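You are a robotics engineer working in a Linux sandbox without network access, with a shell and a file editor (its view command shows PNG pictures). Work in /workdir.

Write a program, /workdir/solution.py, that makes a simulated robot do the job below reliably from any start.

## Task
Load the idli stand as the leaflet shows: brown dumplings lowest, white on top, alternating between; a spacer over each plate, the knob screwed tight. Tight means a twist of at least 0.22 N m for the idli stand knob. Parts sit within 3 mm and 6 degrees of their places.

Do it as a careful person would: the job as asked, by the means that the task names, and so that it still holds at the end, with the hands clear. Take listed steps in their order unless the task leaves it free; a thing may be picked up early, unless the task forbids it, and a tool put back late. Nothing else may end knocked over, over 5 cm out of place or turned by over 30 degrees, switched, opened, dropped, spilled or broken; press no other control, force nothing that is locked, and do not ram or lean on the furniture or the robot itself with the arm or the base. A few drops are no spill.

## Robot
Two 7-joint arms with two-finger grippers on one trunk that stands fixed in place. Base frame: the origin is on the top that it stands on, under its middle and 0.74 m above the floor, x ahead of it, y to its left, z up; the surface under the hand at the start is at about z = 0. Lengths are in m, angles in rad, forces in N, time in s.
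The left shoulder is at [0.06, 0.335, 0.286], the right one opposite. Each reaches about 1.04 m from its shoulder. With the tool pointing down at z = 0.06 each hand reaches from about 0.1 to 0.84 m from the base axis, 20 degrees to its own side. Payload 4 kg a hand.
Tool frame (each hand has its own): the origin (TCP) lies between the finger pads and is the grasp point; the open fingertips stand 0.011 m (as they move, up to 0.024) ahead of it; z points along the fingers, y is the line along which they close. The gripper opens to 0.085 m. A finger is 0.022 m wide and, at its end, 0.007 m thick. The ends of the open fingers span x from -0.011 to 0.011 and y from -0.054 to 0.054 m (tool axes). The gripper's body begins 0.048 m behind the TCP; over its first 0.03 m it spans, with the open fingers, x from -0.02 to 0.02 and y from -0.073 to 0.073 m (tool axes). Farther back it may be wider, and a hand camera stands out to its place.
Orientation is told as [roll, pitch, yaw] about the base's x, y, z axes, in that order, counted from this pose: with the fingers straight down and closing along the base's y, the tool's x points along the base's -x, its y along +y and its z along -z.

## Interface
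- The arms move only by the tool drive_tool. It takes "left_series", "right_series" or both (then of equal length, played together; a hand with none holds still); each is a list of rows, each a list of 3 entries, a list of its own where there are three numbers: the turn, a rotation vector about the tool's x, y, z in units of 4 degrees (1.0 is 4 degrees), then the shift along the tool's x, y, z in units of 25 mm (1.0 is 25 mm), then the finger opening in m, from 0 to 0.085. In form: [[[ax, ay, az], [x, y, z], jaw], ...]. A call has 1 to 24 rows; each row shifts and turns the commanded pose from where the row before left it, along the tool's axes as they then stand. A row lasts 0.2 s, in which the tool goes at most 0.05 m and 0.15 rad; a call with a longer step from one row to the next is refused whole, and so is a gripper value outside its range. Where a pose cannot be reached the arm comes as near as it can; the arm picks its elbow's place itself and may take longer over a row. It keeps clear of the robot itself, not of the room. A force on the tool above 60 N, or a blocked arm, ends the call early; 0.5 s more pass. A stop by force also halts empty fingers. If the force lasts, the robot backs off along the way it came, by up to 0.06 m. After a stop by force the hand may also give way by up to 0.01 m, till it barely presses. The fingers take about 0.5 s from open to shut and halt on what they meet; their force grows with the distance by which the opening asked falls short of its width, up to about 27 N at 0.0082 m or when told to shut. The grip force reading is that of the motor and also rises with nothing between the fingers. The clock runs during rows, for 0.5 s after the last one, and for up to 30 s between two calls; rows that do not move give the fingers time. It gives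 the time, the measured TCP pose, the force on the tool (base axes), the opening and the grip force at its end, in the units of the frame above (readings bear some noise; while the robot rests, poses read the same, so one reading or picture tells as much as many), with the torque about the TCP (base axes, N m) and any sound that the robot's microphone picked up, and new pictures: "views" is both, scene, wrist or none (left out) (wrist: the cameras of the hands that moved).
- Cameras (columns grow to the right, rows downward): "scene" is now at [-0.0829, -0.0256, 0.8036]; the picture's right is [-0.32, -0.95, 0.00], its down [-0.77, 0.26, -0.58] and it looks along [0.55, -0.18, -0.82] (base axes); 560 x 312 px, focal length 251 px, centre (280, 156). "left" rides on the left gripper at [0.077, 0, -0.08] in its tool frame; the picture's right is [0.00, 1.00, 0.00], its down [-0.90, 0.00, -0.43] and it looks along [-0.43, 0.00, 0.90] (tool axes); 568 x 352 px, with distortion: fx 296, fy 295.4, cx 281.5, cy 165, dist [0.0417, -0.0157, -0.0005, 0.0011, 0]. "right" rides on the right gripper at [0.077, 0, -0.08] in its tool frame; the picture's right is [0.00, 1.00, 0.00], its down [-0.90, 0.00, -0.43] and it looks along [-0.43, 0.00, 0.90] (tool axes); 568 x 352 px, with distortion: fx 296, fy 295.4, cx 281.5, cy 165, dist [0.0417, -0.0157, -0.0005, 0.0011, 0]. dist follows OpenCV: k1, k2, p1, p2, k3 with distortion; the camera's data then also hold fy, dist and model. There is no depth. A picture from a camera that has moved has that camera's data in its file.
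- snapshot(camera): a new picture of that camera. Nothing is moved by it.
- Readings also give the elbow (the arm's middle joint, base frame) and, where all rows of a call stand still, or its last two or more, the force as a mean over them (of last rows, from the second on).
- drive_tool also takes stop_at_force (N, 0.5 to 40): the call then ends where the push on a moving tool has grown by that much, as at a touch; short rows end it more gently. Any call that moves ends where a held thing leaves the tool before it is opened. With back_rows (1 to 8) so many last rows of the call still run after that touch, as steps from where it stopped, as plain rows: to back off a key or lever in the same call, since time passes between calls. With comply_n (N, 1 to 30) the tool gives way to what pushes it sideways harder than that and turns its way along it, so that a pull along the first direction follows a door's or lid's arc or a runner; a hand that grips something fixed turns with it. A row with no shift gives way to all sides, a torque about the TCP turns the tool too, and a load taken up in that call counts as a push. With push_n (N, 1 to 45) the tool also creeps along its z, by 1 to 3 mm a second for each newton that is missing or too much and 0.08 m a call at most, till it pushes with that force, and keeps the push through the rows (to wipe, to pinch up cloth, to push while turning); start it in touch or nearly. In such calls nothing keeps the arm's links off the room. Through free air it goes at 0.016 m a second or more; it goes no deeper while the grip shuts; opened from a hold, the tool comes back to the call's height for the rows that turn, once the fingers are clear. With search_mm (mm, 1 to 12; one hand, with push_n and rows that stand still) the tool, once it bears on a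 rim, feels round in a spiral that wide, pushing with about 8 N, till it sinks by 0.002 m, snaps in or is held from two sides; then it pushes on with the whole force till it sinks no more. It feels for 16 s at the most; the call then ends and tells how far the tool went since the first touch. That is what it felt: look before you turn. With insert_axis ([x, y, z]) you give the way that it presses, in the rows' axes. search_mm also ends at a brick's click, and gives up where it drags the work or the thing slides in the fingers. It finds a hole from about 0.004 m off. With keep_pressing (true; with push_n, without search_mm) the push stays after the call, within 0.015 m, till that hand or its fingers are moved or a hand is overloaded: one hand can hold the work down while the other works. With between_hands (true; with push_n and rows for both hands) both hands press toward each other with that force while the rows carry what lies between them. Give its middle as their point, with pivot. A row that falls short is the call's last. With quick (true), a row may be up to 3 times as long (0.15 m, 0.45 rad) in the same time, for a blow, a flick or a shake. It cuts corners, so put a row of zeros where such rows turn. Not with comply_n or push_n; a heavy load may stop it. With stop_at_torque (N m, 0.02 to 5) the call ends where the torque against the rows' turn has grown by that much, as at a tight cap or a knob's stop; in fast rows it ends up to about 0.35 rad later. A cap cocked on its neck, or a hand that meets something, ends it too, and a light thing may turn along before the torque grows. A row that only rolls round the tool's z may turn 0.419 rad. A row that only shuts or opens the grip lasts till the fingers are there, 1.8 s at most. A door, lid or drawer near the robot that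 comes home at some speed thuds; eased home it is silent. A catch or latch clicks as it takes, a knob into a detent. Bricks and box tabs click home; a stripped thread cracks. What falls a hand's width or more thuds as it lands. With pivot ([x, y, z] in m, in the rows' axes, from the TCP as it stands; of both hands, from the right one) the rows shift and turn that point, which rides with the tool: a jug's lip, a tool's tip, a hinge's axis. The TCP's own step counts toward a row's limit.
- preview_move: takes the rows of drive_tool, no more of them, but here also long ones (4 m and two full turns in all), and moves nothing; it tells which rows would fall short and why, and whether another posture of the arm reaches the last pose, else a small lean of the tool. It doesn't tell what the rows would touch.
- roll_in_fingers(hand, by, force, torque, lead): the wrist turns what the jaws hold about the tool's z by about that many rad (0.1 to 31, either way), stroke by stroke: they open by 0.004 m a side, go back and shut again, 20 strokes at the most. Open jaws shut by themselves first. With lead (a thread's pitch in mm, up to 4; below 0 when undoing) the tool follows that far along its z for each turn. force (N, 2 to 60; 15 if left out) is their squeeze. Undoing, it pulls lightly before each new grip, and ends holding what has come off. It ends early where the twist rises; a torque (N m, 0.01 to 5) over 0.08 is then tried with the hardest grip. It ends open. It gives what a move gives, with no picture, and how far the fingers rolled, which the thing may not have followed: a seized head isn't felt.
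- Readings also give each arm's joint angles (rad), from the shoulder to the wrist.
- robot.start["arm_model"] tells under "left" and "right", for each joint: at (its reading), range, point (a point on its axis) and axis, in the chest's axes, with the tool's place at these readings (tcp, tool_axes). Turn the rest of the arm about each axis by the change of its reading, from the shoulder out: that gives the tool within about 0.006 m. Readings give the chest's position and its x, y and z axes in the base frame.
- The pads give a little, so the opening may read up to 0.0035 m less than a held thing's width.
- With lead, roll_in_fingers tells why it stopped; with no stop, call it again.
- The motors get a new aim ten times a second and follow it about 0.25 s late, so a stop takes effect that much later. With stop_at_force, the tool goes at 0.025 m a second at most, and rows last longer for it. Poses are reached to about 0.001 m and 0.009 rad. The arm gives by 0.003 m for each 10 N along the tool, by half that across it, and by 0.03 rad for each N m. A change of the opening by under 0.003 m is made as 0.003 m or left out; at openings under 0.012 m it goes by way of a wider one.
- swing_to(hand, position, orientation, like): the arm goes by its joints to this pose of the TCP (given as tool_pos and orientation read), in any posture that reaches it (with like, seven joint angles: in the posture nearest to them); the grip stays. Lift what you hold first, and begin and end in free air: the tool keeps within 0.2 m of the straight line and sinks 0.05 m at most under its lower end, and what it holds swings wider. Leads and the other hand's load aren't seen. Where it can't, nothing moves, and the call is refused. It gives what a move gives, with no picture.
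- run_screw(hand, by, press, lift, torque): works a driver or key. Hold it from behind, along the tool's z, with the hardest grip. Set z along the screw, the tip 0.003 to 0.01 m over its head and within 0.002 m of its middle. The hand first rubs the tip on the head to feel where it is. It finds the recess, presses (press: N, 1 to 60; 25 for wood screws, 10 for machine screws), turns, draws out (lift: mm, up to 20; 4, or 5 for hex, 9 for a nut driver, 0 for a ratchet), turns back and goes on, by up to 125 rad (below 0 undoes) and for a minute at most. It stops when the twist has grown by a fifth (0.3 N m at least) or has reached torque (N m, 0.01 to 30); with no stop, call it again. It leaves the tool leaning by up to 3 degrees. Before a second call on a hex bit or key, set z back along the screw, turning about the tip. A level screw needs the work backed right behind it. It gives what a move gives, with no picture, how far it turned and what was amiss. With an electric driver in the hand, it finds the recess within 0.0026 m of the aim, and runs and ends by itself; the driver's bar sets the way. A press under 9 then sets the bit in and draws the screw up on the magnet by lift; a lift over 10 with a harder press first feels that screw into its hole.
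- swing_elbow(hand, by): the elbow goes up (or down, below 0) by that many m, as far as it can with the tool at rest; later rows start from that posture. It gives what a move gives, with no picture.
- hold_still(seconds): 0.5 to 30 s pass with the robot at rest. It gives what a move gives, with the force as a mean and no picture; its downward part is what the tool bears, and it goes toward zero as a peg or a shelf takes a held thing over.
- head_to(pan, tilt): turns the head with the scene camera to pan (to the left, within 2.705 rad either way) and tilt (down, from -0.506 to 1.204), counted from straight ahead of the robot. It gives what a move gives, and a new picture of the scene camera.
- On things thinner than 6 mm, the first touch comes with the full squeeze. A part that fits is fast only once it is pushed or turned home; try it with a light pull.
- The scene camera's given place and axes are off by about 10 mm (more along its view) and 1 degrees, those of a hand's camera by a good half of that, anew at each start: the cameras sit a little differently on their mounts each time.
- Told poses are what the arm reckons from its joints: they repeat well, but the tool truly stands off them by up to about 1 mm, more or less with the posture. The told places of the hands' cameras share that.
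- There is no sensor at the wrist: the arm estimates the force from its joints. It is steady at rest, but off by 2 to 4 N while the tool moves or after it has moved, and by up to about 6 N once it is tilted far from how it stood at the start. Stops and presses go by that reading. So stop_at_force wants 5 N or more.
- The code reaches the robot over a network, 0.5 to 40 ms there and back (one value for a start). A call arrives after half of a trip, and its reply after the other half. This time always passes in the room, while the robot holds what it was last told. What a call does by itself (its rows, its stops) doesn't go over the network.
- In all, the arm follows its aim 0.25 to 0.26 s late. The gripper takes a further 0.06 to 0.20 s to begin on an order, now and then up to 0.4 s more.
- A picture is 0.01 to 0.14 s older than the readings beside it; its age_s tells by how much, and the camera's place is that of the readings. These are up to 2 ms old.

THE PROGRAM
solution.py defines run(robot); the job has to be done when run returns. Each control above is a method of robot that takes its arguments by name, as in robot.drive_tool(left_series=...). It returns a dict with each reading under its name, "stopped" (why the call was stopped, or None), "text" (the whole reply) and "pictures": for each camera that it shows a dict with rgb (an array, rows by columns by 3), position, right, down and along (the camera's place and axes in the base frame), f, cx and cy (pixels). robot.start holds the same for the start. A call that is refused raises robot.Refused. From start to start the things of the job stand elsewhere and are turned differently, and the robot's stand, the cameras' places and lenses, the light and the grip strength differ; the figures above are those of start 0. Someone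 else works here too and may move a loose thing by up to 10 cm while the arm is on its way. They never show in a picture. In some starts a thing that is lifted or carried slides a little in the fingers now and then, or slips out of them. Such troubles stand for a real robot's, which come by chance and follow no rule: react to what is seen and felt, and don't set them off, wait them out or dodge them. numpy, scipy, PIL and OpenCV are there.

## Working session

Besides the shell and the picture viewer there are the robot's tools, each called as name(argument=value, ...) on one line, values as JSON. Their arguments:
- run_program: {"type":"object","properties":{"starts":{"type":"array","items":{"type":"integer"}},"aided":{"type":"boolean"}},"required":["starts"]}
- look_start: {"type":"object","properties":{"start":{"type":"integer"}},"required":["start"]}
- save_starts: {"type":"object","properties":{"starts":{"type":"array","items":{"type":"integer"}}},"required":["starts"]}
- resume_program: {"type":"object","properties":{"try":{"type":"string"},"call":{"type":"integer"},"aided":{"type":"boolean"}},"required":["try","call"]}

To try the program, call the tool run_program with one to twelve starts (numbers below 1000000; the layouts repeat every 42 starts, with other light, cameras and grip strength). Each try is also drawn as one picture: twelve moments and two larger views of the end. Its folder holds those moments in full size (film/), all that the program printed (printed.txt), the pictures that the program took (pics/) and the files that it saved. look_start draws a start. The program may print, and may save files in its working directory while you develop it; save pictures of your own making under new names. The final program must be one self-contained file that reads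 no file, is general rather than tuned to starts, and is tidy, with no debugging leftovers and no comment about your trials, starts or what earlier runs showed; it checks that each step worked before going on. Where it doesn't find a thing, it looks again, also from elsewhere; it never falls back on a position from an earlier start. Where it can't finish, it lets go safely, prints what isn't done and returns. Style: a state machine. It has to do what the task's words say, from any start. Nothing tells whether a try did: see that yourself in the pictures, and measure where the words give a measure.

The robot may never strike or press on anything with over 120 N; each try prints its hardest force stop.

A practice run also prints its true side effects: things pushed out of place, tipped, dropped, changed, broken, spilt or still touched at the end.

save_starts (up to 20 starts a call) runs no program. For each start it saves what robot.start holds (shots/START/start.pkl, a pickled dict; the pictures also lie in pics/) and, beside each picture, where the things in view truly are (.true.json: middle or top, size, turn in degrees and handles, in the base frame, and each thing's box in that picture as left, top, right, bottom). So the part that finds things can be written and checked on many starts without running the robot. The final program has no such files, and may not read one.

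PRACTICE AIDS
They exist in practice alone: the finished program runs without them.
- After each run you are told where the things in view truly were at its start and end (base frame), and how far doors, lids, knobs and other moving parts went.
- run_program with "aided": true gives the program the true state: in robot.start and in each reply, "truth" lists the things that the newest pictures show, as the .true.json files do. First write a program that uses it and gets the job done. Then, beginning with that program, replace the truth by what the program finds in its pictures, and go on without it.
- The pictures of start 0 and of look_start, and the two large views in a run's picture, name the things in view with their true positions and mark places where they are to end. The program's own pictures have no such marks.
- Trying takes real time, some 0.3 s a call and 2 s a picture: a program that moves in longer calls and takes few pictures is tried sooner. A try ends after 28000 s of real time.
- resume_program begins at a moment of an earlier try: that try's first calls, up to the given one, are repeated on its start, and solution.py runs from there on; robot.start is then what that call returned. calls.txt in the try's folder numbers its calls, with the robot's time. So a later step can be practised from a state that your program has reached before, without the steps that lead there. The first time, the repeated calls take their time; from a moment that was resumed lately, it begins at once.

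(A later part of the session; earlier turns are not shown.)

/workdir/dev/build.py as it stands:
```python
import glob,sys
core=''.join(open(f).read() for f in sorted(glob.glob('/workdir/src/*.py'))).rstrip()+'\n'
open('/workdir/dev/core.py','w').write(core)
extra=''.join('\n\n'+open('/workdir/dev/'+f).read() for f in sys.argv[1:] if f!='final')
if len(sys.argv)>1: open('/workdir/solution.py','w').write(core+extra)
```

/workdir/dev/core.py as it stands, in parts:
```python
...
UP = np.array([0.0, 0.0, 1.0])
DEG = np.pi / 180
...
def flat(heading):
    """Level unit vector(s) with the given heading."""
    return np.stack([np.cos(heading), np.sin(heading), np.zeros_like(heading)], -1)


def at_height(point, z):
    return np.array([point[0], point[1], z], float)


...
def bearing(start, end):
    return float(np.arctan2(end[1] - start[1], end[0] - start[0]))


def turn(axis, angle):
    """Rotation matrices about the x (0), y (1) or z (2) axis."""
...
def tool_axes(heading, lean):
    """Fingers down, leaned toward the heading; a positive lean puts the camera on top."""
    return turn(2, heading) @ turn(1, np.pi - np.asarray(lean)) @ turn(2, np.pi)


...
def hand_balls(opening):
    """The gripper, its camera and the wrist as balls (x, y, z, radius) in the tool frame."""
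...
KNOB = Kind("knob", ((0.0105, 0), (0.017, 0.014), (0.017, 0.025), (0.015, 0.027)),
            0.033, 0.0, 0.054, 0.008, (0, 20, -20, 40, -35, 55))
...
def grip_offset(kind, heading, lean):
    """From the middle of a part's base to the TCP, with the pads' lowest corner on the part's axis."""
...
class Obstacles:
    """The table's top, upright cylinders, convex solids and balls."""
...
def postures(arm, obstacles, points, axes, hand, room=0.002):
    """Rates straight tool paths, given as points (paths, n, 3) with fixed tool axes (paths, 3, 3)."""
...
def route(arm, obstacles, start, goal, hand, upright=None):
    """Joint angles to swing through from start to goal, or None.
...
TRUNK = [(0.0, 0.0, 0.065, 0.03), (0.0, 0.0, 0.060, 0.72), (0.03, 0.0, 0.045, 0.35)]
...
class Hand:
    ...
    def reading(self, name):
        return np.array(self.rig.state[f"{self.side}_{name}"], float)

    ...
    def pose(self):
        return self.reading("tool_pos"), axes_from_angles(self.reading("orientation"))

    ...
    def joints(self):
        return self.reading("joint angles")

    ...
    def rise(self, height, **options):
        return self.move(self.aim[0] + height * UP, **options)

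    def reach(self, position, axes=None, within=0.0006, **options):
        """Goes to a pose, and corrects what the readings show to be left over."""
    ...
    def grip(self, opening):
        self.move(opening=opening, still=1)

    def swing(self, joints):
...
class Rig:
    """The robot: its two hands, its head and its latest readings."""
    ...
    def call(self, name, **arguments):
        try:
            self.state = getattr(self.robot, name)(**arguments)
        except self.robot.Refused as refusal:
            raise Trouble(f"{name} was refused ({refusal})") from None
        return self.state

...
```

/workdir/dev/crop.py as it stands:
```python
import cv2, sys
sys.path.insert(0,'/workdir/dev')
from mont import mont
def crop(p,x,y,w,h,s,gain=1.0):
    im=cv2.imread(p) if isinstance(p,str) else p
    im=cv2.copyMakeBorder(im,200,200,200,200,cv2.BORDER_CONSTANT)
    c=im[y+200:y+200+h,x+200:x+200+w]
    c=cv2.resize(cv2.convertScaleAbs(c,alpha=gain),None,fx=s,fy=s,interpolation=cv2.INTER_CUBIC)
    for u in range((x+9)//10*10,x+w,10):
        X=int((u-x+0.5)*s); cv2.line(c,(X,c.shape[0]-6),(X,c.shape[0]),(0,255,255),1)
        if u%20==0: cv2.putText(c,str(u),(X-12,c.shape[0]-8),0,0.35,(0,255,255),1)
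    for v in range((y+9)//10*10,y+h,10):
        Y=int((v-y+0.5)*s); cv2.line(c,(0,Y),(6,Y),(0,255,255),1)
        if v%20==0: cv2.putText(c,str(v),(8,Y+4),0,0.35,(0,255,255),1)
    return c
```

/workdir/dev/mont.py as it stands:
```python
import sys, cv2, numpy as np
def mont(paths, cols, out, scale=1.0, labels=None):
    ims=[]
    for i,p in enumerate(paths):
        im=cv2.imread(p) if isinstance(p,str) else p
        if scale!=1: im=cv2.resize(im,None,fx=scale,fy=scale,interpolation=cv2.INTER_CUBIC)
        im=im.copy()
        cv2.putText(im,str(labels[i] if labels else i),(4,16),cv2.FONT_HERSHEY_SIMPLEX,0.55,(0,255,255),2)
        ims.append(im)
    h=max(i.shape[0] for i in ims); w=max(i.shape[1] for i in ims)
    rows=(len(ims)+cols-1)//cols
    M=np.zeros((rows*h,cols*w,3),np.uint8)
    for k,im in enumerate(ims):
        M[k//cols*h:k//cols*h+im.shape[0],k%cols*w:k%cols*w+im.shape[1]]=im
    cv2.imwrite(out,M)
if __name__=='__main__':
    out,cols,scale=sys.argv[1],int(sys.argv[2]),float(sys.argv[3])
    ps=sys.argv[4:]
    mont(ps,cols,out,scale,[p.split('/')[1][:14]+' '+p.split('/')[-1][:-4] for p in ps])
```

View /workdir/dev/m1.png

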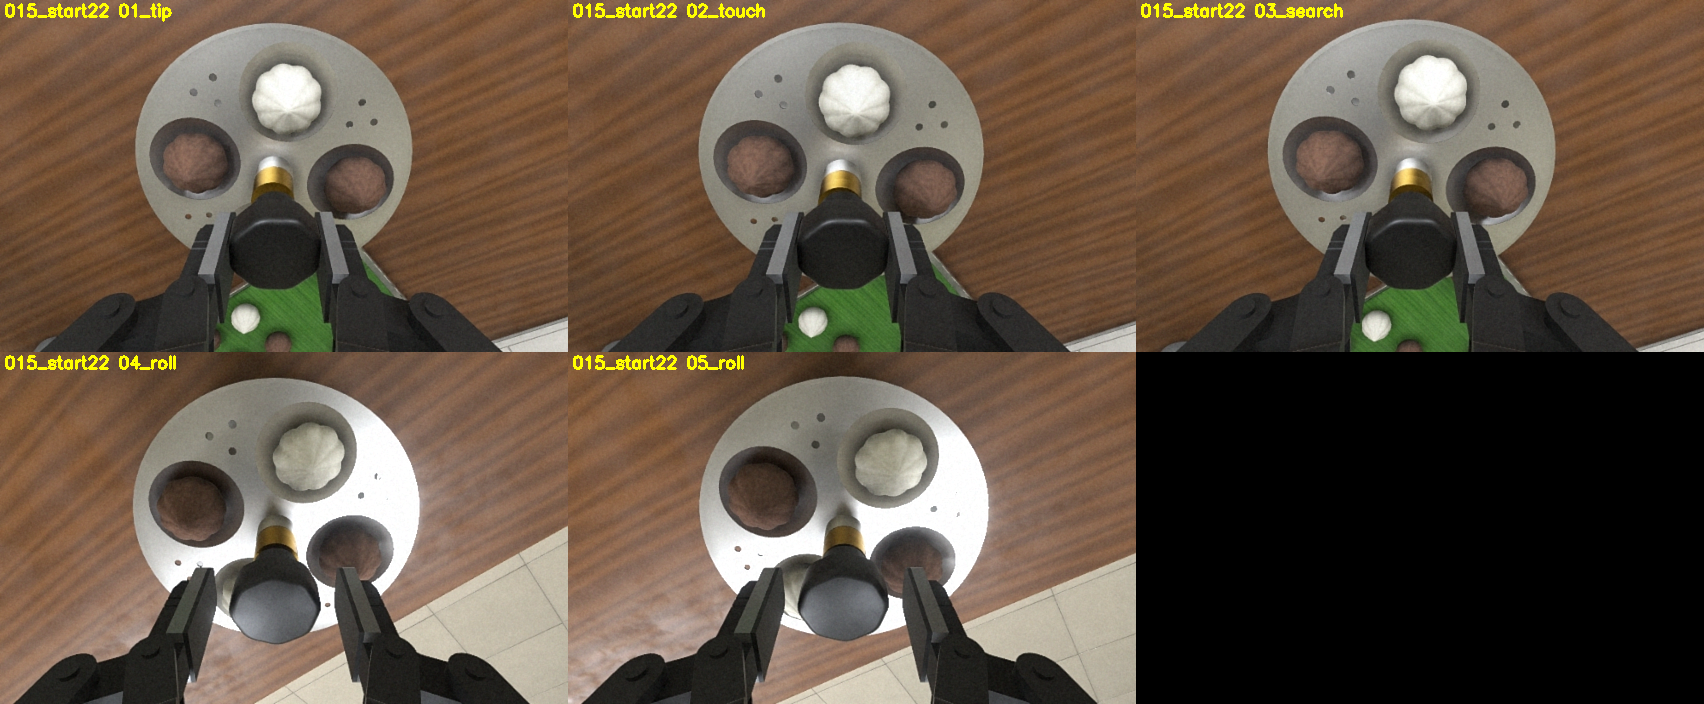

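```bash
cd /workdir; cat > dev/x1b.py <<'E'
def run(robot):
    np.set_printoptions(precision=4,suppress=True)
    rig=Rig(robot); H=rig.hands['right']; L=rig.hands['left']; n=[0]; H.opening=0.05
    def rep(tag): st=rig.state; print(f'{tag:8s}',H.pose[0],'F',H.reading('ft_force'),'T',H.reading('wrist_torque'),'w',H.width,H.reading('grasp_force'),'q7',H.joints[6],'t',st['t'],[l[:110] for l in st['text'].split('\n') if not l.startswith(('left_','right_','chest','head','t:','right joints'))])
    def snap(tag,cam='left'):
        r=robot.snapshot(camera=cam); cv2.imwrite(f'{n[0]:02d}_{tag}.png',r['pictures'][cam]['rgb'][:,:,::-1]); n[0]+=1
        print('   ',[(t['centre'][:2],t['yaw'],t['tilt']) for t in r['truth'] if 'foot' in t['name'] or 'knob' in t['name']],[t['yaw'] for t in r['truth'] if 'plate' in t['name']])
    S=np.array([0.446,0.143,0.16]); hd=-1.1; R=tool_axes(hd,110*DEG)
    R=tool_axes(hd,np.pi/2+0.1); cam=S-0.17*flat(hd); p=cam-R@[0.077,0,-0.08]
    R=tool_axes(hd,75*DEG)@turn(2,np.pi/2); cam=S-0.20*flat(hd)+0.03*UP; p=cam-R@[0.077,0,-0.08]
    best=None
    for roll in (np.pi/2,-np.pi/2):
      for hd in np.arange(-2.2,0.3,0.1):
        R=tool_axes(hd,78*DEG)@turn(2,roll); look=R@[-0.43,0,0.9]; p=S-0.2*look-R@[0.077,0,-0.08]
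        po=postures(L.arm,Obstacles(),p[None,None],R[None],hand_balls(0.085))
        if best is None or po.cost.min()<best[0]: best=(po.cost.min(),po.joints[0,po.cost[0].argmin()],p)
    print(best)
    ob=Obstacles(); ob.posts+=TRUNK+[(0.446,0.143,0.09,0.6)]
    for q in route(L.arm,ob,L.joints,best[1],hand_balls(0.085)): L.swing(q)
    snap('side')
    for i in range(3):
        rig.call('roll_in_fingers',hand='right',by=12,force=15,torque=0.3,lead=1.25); rep('roll'); snap('roll')
E
python3 dev/build.py x1.py x1b.py; tail -3 runs/015_start22/calls.txt
```

```text
239 449.4 s snapshot
240 510.0 s roll_in_fingers
241 510.0 s snapshot
```

resume_program(try="015_start22", call=241, aided=true)

```text
start 22: the program ran to its end; ended at 709 s after 8 calls; force stops 0; side effects: idli dumpling5 broken; picture: runs/016_start22/film.png
truly, at the start (base frame, m): idli stand foot middle [0.441, 0.159, 0.081], turned 78.0 degrees; idli plate middle [0.745, 0.066, 0.013], turned -178.0 degrees; brass spacer middle [0.515, -0.029, 0.009], turned 19.0 degrees; ragi dumpling middle [0.406, -0.028, 0.021], turned -173.0 degrees; ragi dumpling middle [0.348, -0.104, 0.021], turned -136.0 degrees; ragi dumpling middle [0.289, -0.18, 0.021], turned -99.0 degrees; ragi dumpling middle [0.204, -0.054, 0.021], turned -62.0 degrees; idli plate middle [0.684, -0.146, 0.013], turned -159.0 degrees; brass spacer middle [0.593, 0.126, 0.009], turned -103.0 degrees; ragi dumpling middle [0.424, -0.163, 0.021], turned -25.0 degrees; rice dumpling middle [0.339, -0.036, 0.021], turned 12.0 degrees; ragi dumpling middle [0.28, -0.113, 0.021], turned 49.0 degrees; rice dumpling middle [0.221, -0.189, 0.021], turned 86.0 degrees; idli plate middle [1.002, -0.066, 0.013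], turned 168.0 degrees; brass spacer middle [0.219, 0.102, 0.009], turned -108.0 degrees; rice dumpling middle [0.415, -0.095, 0.021], turned 123.0 degrees
truly, at the end (base frame, m): idli stand foot middle [0.444, 0.14, 0.081], turned 89.0 degrees; idli plate middle [0.443, 0.14, 0.035], turned -171.0 degrees; ragi dumpling middle [0.406, -0.028, 0.021], turned -173.0 degrees; ragi dumpling middle [0.483, 0.115, 0.128], turned -117.0 degrees; ragi dumpling middle [0.404, 0.165, 0.128], turned -1.0 degrees; ragi dumpling middle [0.204, -0.054, 0.021], turned -62.0 degrees; idli plate middle [0.444, 0.14, 0.079], turned -127.0 degrees; ragi dumpling middle [0.424, -0.163, 0.021], turned -25.0 degrees; rice dumpling middle [0.419, 0.099, 0.128], turned 95.0 degrees; ragi dumpling middle [0.28, -0.113, 0.021], turned 49.0 degrees; rice dumpling middle [0.221, -0.189, 0.021], turned 86.0 degrees; idli plate middle [0.444, 0.14, 0.123], turned -81.0 degrees; brass spacer middle [0.444, 0.14, 0.145], turned -153.0 degrees; rice dumpling middle [0.47, 0.18, 0.128], turned -132.0 degrees; rice dumpling middle [0.356, -0.171, 0.021], turned 160.0 degrees; rice dumpling middle [0.271, -0.045, 0.021], turned -163.0 degrees
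(np.float64(0.0), array([-0.5485,  0.8944,  0.    ,  1.9904, -1.0592,  1.4838, -1.799 ]), array([0.4301, 0.2399, 0.1808]))
    [([0.446, 0.143], 63.0, 0)] [164.0, -152.0, -105.0]
roll     [0.4454 0.1441 0.19  ] F [ 0.3  0.4 -0.7] T [0.07 0.03 0.05] w 0.0525 0.1 q7 -1.676 t 585.8 ['fingers rolled: 11.345', 'strokes: 6']
    [([0.446, 0.143], -3.0, 0)] [98.0, 142.0, -172.0]
roll     [0.4443 0.1436 0.1896] F [ 0.9 -1.  -0.3] T [0.26 0.19 0.02] w 0.0528 0.1 q7 -1.164 t 647.6 ['fingers rolled: 12.008', 'strokes: 5']
    [([0.444, 0.143], 41.0, 0)] [141.0, -175.0, -128.0]
roll     [0.444  0.1423 0.1903] F [ 0.3 -1.8 -0.3] T [0.31 0.02 0.11] w 0.0514 0.0 q7 -2.744 t 709.1 ['fingers rolled: 11.17', 'strokes: 7']
    [([0.444, 0.14], 89.0, 0)] [-171.0, -127.0, -81.0]
```

```bash
cd /workdir; python3 - <<'E'
import sys,glob; sys.path.insert(0,'dev')
from crop import *
F=sorted(glob.glob('runs/016_start22/0*_*.png'))
mont([cv2.imread(F[0])]+[crop(f,210,100,142,117,3) for f in F],3,'dev/m1.png')
E
```

```text
(no output)
```

View /workdir/dev/m1.png

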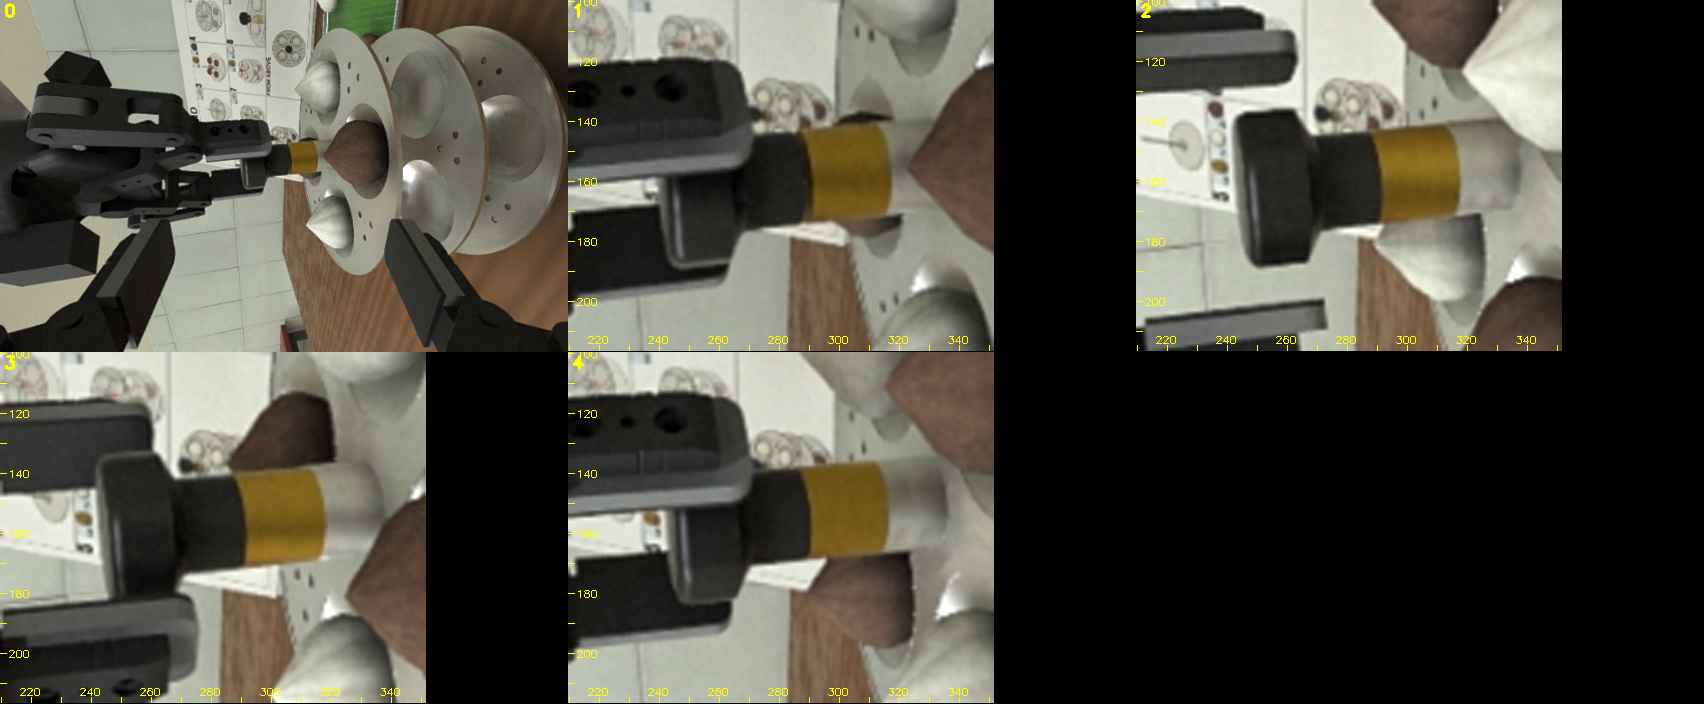

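```bash
cd /workdir; sed -n 228,238p runs/015_start22/calls.txt; cat > dev/x1b.py <<'E'
def run(robot):
    np.set_printoptions(precision=4,suppress=True)
    rig=Rig(robot); H=rig.hands['right']; n=[0]; H.opening=0.0; off=grip_offset(KNOB,0.,0.)
    def rep(tag): st=rig.state; print(f'{tag:6s}',H.pose[0][:2],'z %.4f'%(H.pose[0][2]-off[2]),'F',H.reading('ft_force'),'Tz',H.reading('wrist_torque')[2],'w',H.width,H.reading('grasp_force'),'q7',H.joints[6],[l[:80] for l in st['text'].split('\n') if not l.startswith(('left_','right_','chest','head','t:','right joints'))] or '')
    def snap(tag,cam='right'):
        r=robot.snapshot(camera=cam); cv2.imwrite(f'{n[0]:02d}_{tag}.png',r['pictures'][cam]['rgb'][:,:,::-1]); n[0]+=1
        print('   ',[(t['centre'][:2],t['yaw'],t['tilt']) for t in r['truth'] if 'foot' in t['name'] or 'knob' in t['name']],[t['yaw'] for t in r['truth'] if 'plate' in t['name']])
    def roll(by,step=0.35,**kw):
        m=int(np.ceil(abs(by)/step)); rig.call('drive_tool',right_series=[[[0,0,by/m/(4*DEG)],[0,0,0],H.opening]]*m,**kw); H.aim=H.pose
    S=np.array([0.441,0.159,0])
    sg=H.arm.sign[6]
    roll(-(H.joints[6]*sg+2.85)); H.reach(at_height(S,0.167)+off,tool_axes(bearing([0,0],H.pose[1][:,0]),0.)); rep('back')
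    H.rise(-0.01,step=0.003,stop_at_force=5); rep('touch')
    for i in range(7):
        for j in range(2): roll(2.8,push_n=5,stop_at_torque=0.3); rep('turn')
        snap('s')
        if H.pose[0][2]-off[2]<0.1546: break
        H.grip(0.05); roll(-5.6); H.grip(0); rep('regrip')
E
python3 dev/build.py x1.py x1b.py
```

```text
228 363.5 s drive_tool
229 363.5 s snapshot
230 365.6 s drive_tool
231 366.4 s drive_tool
232 367.1 s drive_tool
233 367.1 s snapshot
234 368.6 s drive_tool
235 368.6 s snapshot
236 385.8 s drive_tool
237 385.8 s snapshot
238 449.4 s roll_in_fingers
```

```bash
cd /workdir; ls; wc -l src/*.py dev/*.py; cat dev/x1b.py
```

```text
dev
pics
runs
shots
solution.py
src
start0
    83 src/a_head.py
   110 src/b_arm.py
    75 src/d_view.py
    94 src/e_room.py
    79 src/f_things.py
   149 src/g_plan.py
   129 src/h_world.py
   125 src/k_rig.py
     5 dev/build.py
    23 dev/col.py
   843 dev/core.py
    15 dev/crop.py
    14 dev/lay.py
    31 dev/lib0.py
    50 dev/lib1.py
    69 dev/meas.py
    33 dev/meas2.py
    19 dev/mont.py
    24 dev/t1.py
    15 dev/t2.py
    39 dev/t3.py
    15 dev/tab.py
    14 dev/top.py
    17 dev/tri.py
    74 dev/x1.py
    18 dev/x1b.py
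  2162 total
def run(robot):
    np.set_printoptions(precision=4,suppress=True)
    rig=Rig(robot); H=rig.hands['right']; n=[0]; H.opening=0.0; off=grip_offset(KNOB,0.,0.)
    def rep(tag): st=rig.state; print(f'{tag:6s}',H.pose[0][:2],'z %.4f'%(H.pose[0][2]-off[2]),'F',H.reading('ft_force'),'Tz',H.reading('wrist_torque')[2],'w',H.width,H.reading('grasp_force'),'q7',H.joints[6],[l[:80] for l in st['text'].split('\n') if not l.startswith(('left_','right_','chest','head','t:','right joints'))] or '')
    def snap(tag,cam='right'):
        r=robot.snapshot(camera=cam); cv2.imwrite(f'{n[0]:02d}_{tag}.png',r['pictures'][cam]['rgb'][:,:,::-1]); n[0]+=1
        print('   ',[(t['centre'][:2],t['yaw'],t['tilt']) for t in r['truth'] if 'foot' in t['name'] or 'knob' in t['name']],[t['yaw'] for t in r['truth'] if 'plate' in t['name']])
    def roll(by,step=0.35,**kw):
        m=int(np.ceil(abs(by)/step)); rig.call('drive_tool',right_series=[[[0,0,by/m/(4*DEG)],[0,0,0],H.opening]]*m,**kw); H.aim=H.pose
    S=np.array([0.441,0.159,0])
    sg=H.arm.sign[6]
    roll(-(H.joints[6]*sg+2.85)); H.reach(at_height(S,0.167)+off,tool_axes(bearing([0,0],H.pose[1][:,0]),0.)); rep('back')
    H.rise(-0.01,step=0.003,stop_at_force=5); rep('touch')
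    for i in range(7):
        for j in range(2): roll(2.8,push_n=5,stop_at_torque=0.3); rep('turn')
        snap('s')
        if H.pose[0][2]-off[2]<0.1546: break
        H.grip(0.05); roll(-5.6); H.grip(0); rep('regrip')
```

```bash
cd /workdir; cat src/a_head.py src/b_arm.py src/d_view.py
```

```text
"""Loads the idli stand: three plates, a spacer and four dumplings on each, then the knob.

Layers, from the bottom up: geometry, arm model, obstacles, cameras and detectors, motion,
and the state machine (class Job) that works through the leaflet's steps.
Lengths are in metres and angles in radians, in the robot's base frame unless noted.
"""
from dataclasses import dataclass, field

import cv2
import numpy as np
from scipy import ndimage
from scipy.optimize import least_squares
from scipy.sparse.csgraph import dijkstra
from scipy.spatial.transform import Rotation

SIDES = ("left", "right")
UP = np.array([0.0, 0.0, 1.0])
DEG = np.pi / 180


# ---------------------------------------------------------------- geometry

def wrap(angle, period=2 * np.pi):
    return (angle + period / 2) % period - period / 2


def flat(heading):
    """Level unit vector(s) with the given heading."""
    return np.stack([np.cos(heading), np.sin(heading), np.zeros_like(heading)], -1)


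def at_height(point, z):
    return np.array([point[0], point[1], z], float)


def gap(a, b):
    """Level distance between two points."""
    return float(np.hypot(a[0] - b[0], a[1] - b[1]))


def bearing(start, end):
    return float(np.arctan2(end[1] - start[1], end[0] - start[0]))


def turn(axis, angle):
    """Rotation matrices about the x (0), y (1) or z (2) axis."""
    angle = np.asarray(angle, float)
    i, j = (axis + 1) % 3, (axis + 2) % 3
    out = np.zeros(angle.shape + (3, 3))
    out[..., axis, axis] = 1
    out[..., i, i] = out[..., j, j] = np.cos(angle)
    out[..., j, i] = np.sin(angle)
    out[..., i, j] = -np.sin(angle)
    return out


def rotation(vector):
    return Rotation.from_rotvec(vector).as_matrix()


def rotation_vector(matrix):
    return Rotation.from_matrix(matrix).as_rotvec()


def tool_axes(heading, lean):
    """Fingers down, leaned toward the heading; a positive lean puts the camera on top."""
    return turn(2, heading) @ turn(1, np.pi - np.asarray(lean)) @ turn(2, np.pi)


def ring(radius, z, count, phase=0.0):
    return radius * flat(phase + np.arange(count) * 2 * np.pi / count) + z * UP


FINGERS_DOWN = np.diag([-1.0, 1.0, -1.0])


def axes_from_angles(angles):
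    return Rotation.from_euler("xyz", angles).as_matrix() @ FINGERS_DOWN


def angles_from_axes(axes):
    return Rotation.from_matrix(axes @ FINGERS_DOWN).as_euler("xyz")


# ---------------------------------------------------------------- arm and hand model

def fingertip(opening):
    """How far the fingertips stand ahead of the TCP at this opening."""
    return np.sqrt(0.057 ** 2 - (opening / 2 - 0.006) ** 2) - 0.033


def hand_balls(opening):
    """The gripper, its camera and the wrist as balls (x, y, z, radius) in the tool frame."""
    tip, half = fingertip(opening), opening / 2
    balls = []
    for s in (-1, 1):
        balls += [(x, s * (half + 0.0035), tip - back, 0.0037)
                  for x in (-0.008, 0, 0.008) for back in (0.003, 0.013, 0.023)]
        balls += [(0, s * (half + 0.011), tip - 0.036, 0.013),
                  (0, s * (half + 0.020), tip - 0.054, 0.016),
                  (0, s * (0.040 + 0.35 * half), -0.050, 0.016),
                  (0, s * 0.053, -0.070, 0.019),
                  (0, s * 0.020, -0.066, 0.022),
                  (0, s * 0.025, -0.090, 0.022),
                  (0.047, s * 0.026, -0.154, 0.026)]
    balls += [(*point, 0.016) for point in ring(0.023, -0.111, 8)]
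    balls += [(0.079, 0, -0.100, 0.021), (0.055, 0, -0.115, 0.015), (0.047, 0, -0.154, 0.026),
              (-0.040, 0, -0.094, 0.019), (-0.040, 0, -0.113, 0.019),
              (0, 0, -0.135, 0.040), (0, 0, -0.170, 0.044), (0, 0, -0.215, 0.048),
              (0, 0, -0.262, 0.055), (0, 0, -0.310, 0.065)]
    return np.array(balls)


def carried(balls, position, axes):
    """Balls given in a frame, for many poses of that frame: (poses, balls, 4)."""
    centres = position[..., None, :] + balls[:, :3] @ np.swapaxes(axes, -1, -2)
    return np.concatenate([centres, np.broadcast_to(balls[:, 3:], centres.shape[:-1] + (1,))], -1)


class Arm:
    """Closed-form kinematics of one arm; the third joint is the free parameter."""

    def __init__(self, start, side):
        model = start["arm_model"][side]
        points = np.array(model["point"] + [model["tcp"]], float)
        axes = np.array(model["axis"], float)
        tool = np.array(model["tool_axes"], float).T
        for i in reversed(range(7)):
            back = rotation(-model["at"][i] * axes[i] / np.linalg.norm(axes[i]))
            points[i + 1:] = (points[i + 1:] - points[i]) @ back.T + points[i]
            axes[i + 1:] = axes[i + 1:] @ back.T
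            tool = back @ tool
        points += start["chest position"]
        self.side = side
        self.sign = np.sign([axes[i, 1 if i % 2 else 2] for i in range(7)])
        self.limits = np.array(model["range"], float)
        self.tool = turn(2, np.arctan2(tool[1, 0], tool[0, 0]))
        self.shoulder = at_height(points[0], points[1, 2])
        self.offsets = points[2, 1] - points[0, 1], points[4, 1] - points[2, 1]
        self.upper, self.fore, self.hand = np.diff(points[[1, 3, 5, 7], 2])

    def forward(self, joints):
        """TCP, tool axes, elbow and wrist for joint angles (..., 7)."""
        c = np.moveaxis(np.asarray(joints) * self.sign, -1, 0)
        axes = turn(2, c[0])
        elbow = self.shoulder + axes[..., 1] * self.offsets[0]
        axes = axes @ turn(1, c[1]) @ turn(2, c[2])
        elbow = elbow + axes[..., 2] * self.upper
        wrist = elbow + axes[..., 1] * self.offsets[1]
        axes = axes @ turn(1, c[3]) @ turn(2, c[4])
        wrist = wrist + axes[..., 2] * self.fore
        axes = axes @ turn(1, c[5]) @ turn(2, c[6]) @ self.tool
        return wrist + axes[..., 2] * self.hand, axes, elbow, wrist

    def inverse(self, position, axes, twist, flip):
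        """Joint angles (nan out of reach) for a pose, a twist of the upper arm and a wrist branch."""
        reach = position - axes[..., 2] * self.hand - self.shoulder
        near, far = self.offsets
        a, b = 2 * self.upper * self.fore, 2 * near * self.fore * np.sin(twist)
        rest = ((reach ** 2).sum(-1) - self.upper ** 2 - self.fore ** 2 - near ** 2 - far ** 2
                - 2 * near * far * np.cos(twist))
        with np.errstate(invalid="ignore"):
            bend = np.arctan2(b, a) + np.arccos(rest / np.hypot(a, b))
            out = self.fore * np.sin(bend)
            aside = out * np.sin(twist) + far * np.cos(twist) + near
            ahead = np.sqrt(reach[..., 0] ** 2 + reach[..., 1] ** 2 - aside ** 2)
        pan = wrap(np.arctan2(reach[..., 1], reach[..., 0]) - np.arctan2(aside, ahead))
        lift = np.arctan2(ahead, reach[..., 2]) - np.arctan2(
            out * np.cos(twist) - far * np.sin(twist), self.upper + self.fore * np.cos(bend))
        forearm = turn(2, pan) @ turn(1, lift) @ turn(2, twist) @ turn(1, bend)
        m = np.swapaxes(forearm, -1, -2) @ axes @ self.tool.T
        wrist = (np.arctan2(flip * m[..., 1, 2], flip * m[..., 0, 2]),
                 flip * np.arccos(np.clip(m[..., 2, 2], -1, 1)),
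                 np.arctan2(flip * m[..., 2, 1], -flip * m[..., 2, 0]))
        return np.stack(np.broadcast_arrays(pan, lift, twist, bend, *wrist), -1) * self.sign

    def slack(self, joints):
        """Distance of the tightest joint from its end."""
        room = np.minimum(joints - self.limits[:, 0], self.limits[:, 1] - joints).min(-1)
        return np.nan_to_num(room, nan=-1.0)

    def link_balls(self, elbow, wrist):
        """The upper arm (first five) and the forearm as balls."""
        share = np.linspace(0.2, 1, 5)[:, None]
        upper = self.shoulder + share * (elbow[..., None, :] - self.shoulder)
        fore = elbow[..., None, :] + share * (wrist - elbow)[..., None, :]
        centres = np.concatenate([upper, fore], -2)
        return np.concatenate([centres, np.full(centres.shape[:-1] + (1,), 0.065)], -1)

    def balls(self, joints, hand):
        position, axes, elbow, wrist = self.forward(joints)
        return np.concatenate([self.link_balls(elbow, wrist), carried(hand, position, axes)], -2)


# ---------------------------------------------------------------- pictures

class View:
    """One picture with its camera. `mount` corrects the camera's told pose (turn, shift)."""

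    def __init__(self, picture, mount=np.zeros(6)):
        self.picture = picture
        self.rgb = np.ascontiguousarray(picture["rgb"])
        self.size = np.array(self.rgb.shape[1::-1])
        self.focal = np.array([picture["f"], picture.get("fy") or picture["f"]], float)
        self.centre = np.array([picture["cx"], picture["cy"]], float)
        self.dist = np.zeros(5) if picture.get("dist") is None else np.array(picture["dist"], float)
        self.hidden = np.zeros(self.rgb.shape[:2], np.uint8)
        red, green, blue = cv2.split(np.log(cv2.GaussianBlur(self.rgb.astype(np.float32), (0, 0), 0.7) + 6))
        self.light = (red + green + blue) / 3
        self.redness = red - green
        self.warmth = red - blue
        self.yellowness = 2 * green - red - blue
        self.remount(mount)

    def remount(self, mount):
        told = np.array([self.picture[key] for key in ("right", "down", "along")], float).T
        self.axes = told @ rotation(mount[:3])
        self.origin = np.array(self.picture["position"], float) + told @ mount[3:]

    def project(self, points):
        """Pixels of points (..., 3); far outside the picture for what the lens cannot see."""
        local = (np.asarray(points, float) - self.origin) @ self.axes
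        depth = np.maximum(local[..., 2], 1e-4)
        x, y = local[..., 0] / depth, local[..., 1] / depth
        k1, k2, p1, p2, k3 = self.dist
        r2 = np.minimum(x * x + y * y, 2.0)
        scale = 1 + r2 * (k1 + r2 * (k2 + r2 * k3))
        xc, yc = np.clip(x, -2, 2), np.clip(y, -2, 2)
        u = x * scale + 2 * p1 * xc * yc + p2 * (r2 + 2 * xc * xc)
        v = y * scale + 2 * p2 * xc * yc + p1 * (r2 + 2 * yc * yc)
        return np.clip(np.stack([u, v], -1) * self.focal + self.centre, -3e3, 3e3)

    def rays(self, pixels):
        matrix = np.array([[self.focal[0], 0, self.centre[0]], [0, self.focal[1], self.centre[1]], [0, 0, 1]])
        ideal = cv2.undistortPoints(np.array(pixels, float).reshape(-1, 1, 2), matrix, self.dist)[:, 0]
        return np.c_[ideal, np.ones(len(ideal))] @ self.axes.T

    def onto(self, pixels, z):
        """Where these pixels' rays meet the level plane at height z."""
        rays = self.rays(pixels)
        return self.origin + rays * ((z - self.origin[2]) / np.minimum(rays[:, 2], -1e-3))[:, None]

    def scale_at(self, point):
        """Pixels per metre at a point."""
        return self.focal[0] / max(float((point - self.origin) @ self.axes[:, 2]), 1e-3)

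    def sample(self, image, pixels):
        """Interpolated values of an image of this view at pixels (..., 2)."""
        pixels = np.asarray(pixels, np.float32)
        grid = pixels.reshape(-1, pixels.shape[-2] if pixels.ndim > 1 else 1, 2)
        values = cv2.remap(image, grid, None, cv2.INTER_LINEAR, borderMode=cv2.BORDER_REPLICATE)
        return values.reshape(pixels.shape[:-1] + image.shape[2:])

    def shows(self, pixels):
        """Which pixels are inside the picture and not covered by the robot."""
        inside = ((pixels >= 1) & (pixels <= self.size - 2)).all(-1)
        return inside & (self.sample(self.hidden, pixels) == 0)

    def hide(self, balls):
        """Marks what these balls cover."""
        for ball in balls:
            sight = ball[:3] - self.origin
            distance = np.linalg.norm(sight)
            if distance > 1.2 * ball[3] and sight @ self.axes[:, 2] > 0.2 * distance:
                across = np.linalg.svd(sight[None])[2][1:]
                outline = ball[:3] + ring(ball[3], 0, 16)[:, :2] @ across
                cv2.fillConvexPoly(self.hidden, cv2.convexHull(self.project(outline).astype(np.int32)), 255)
```

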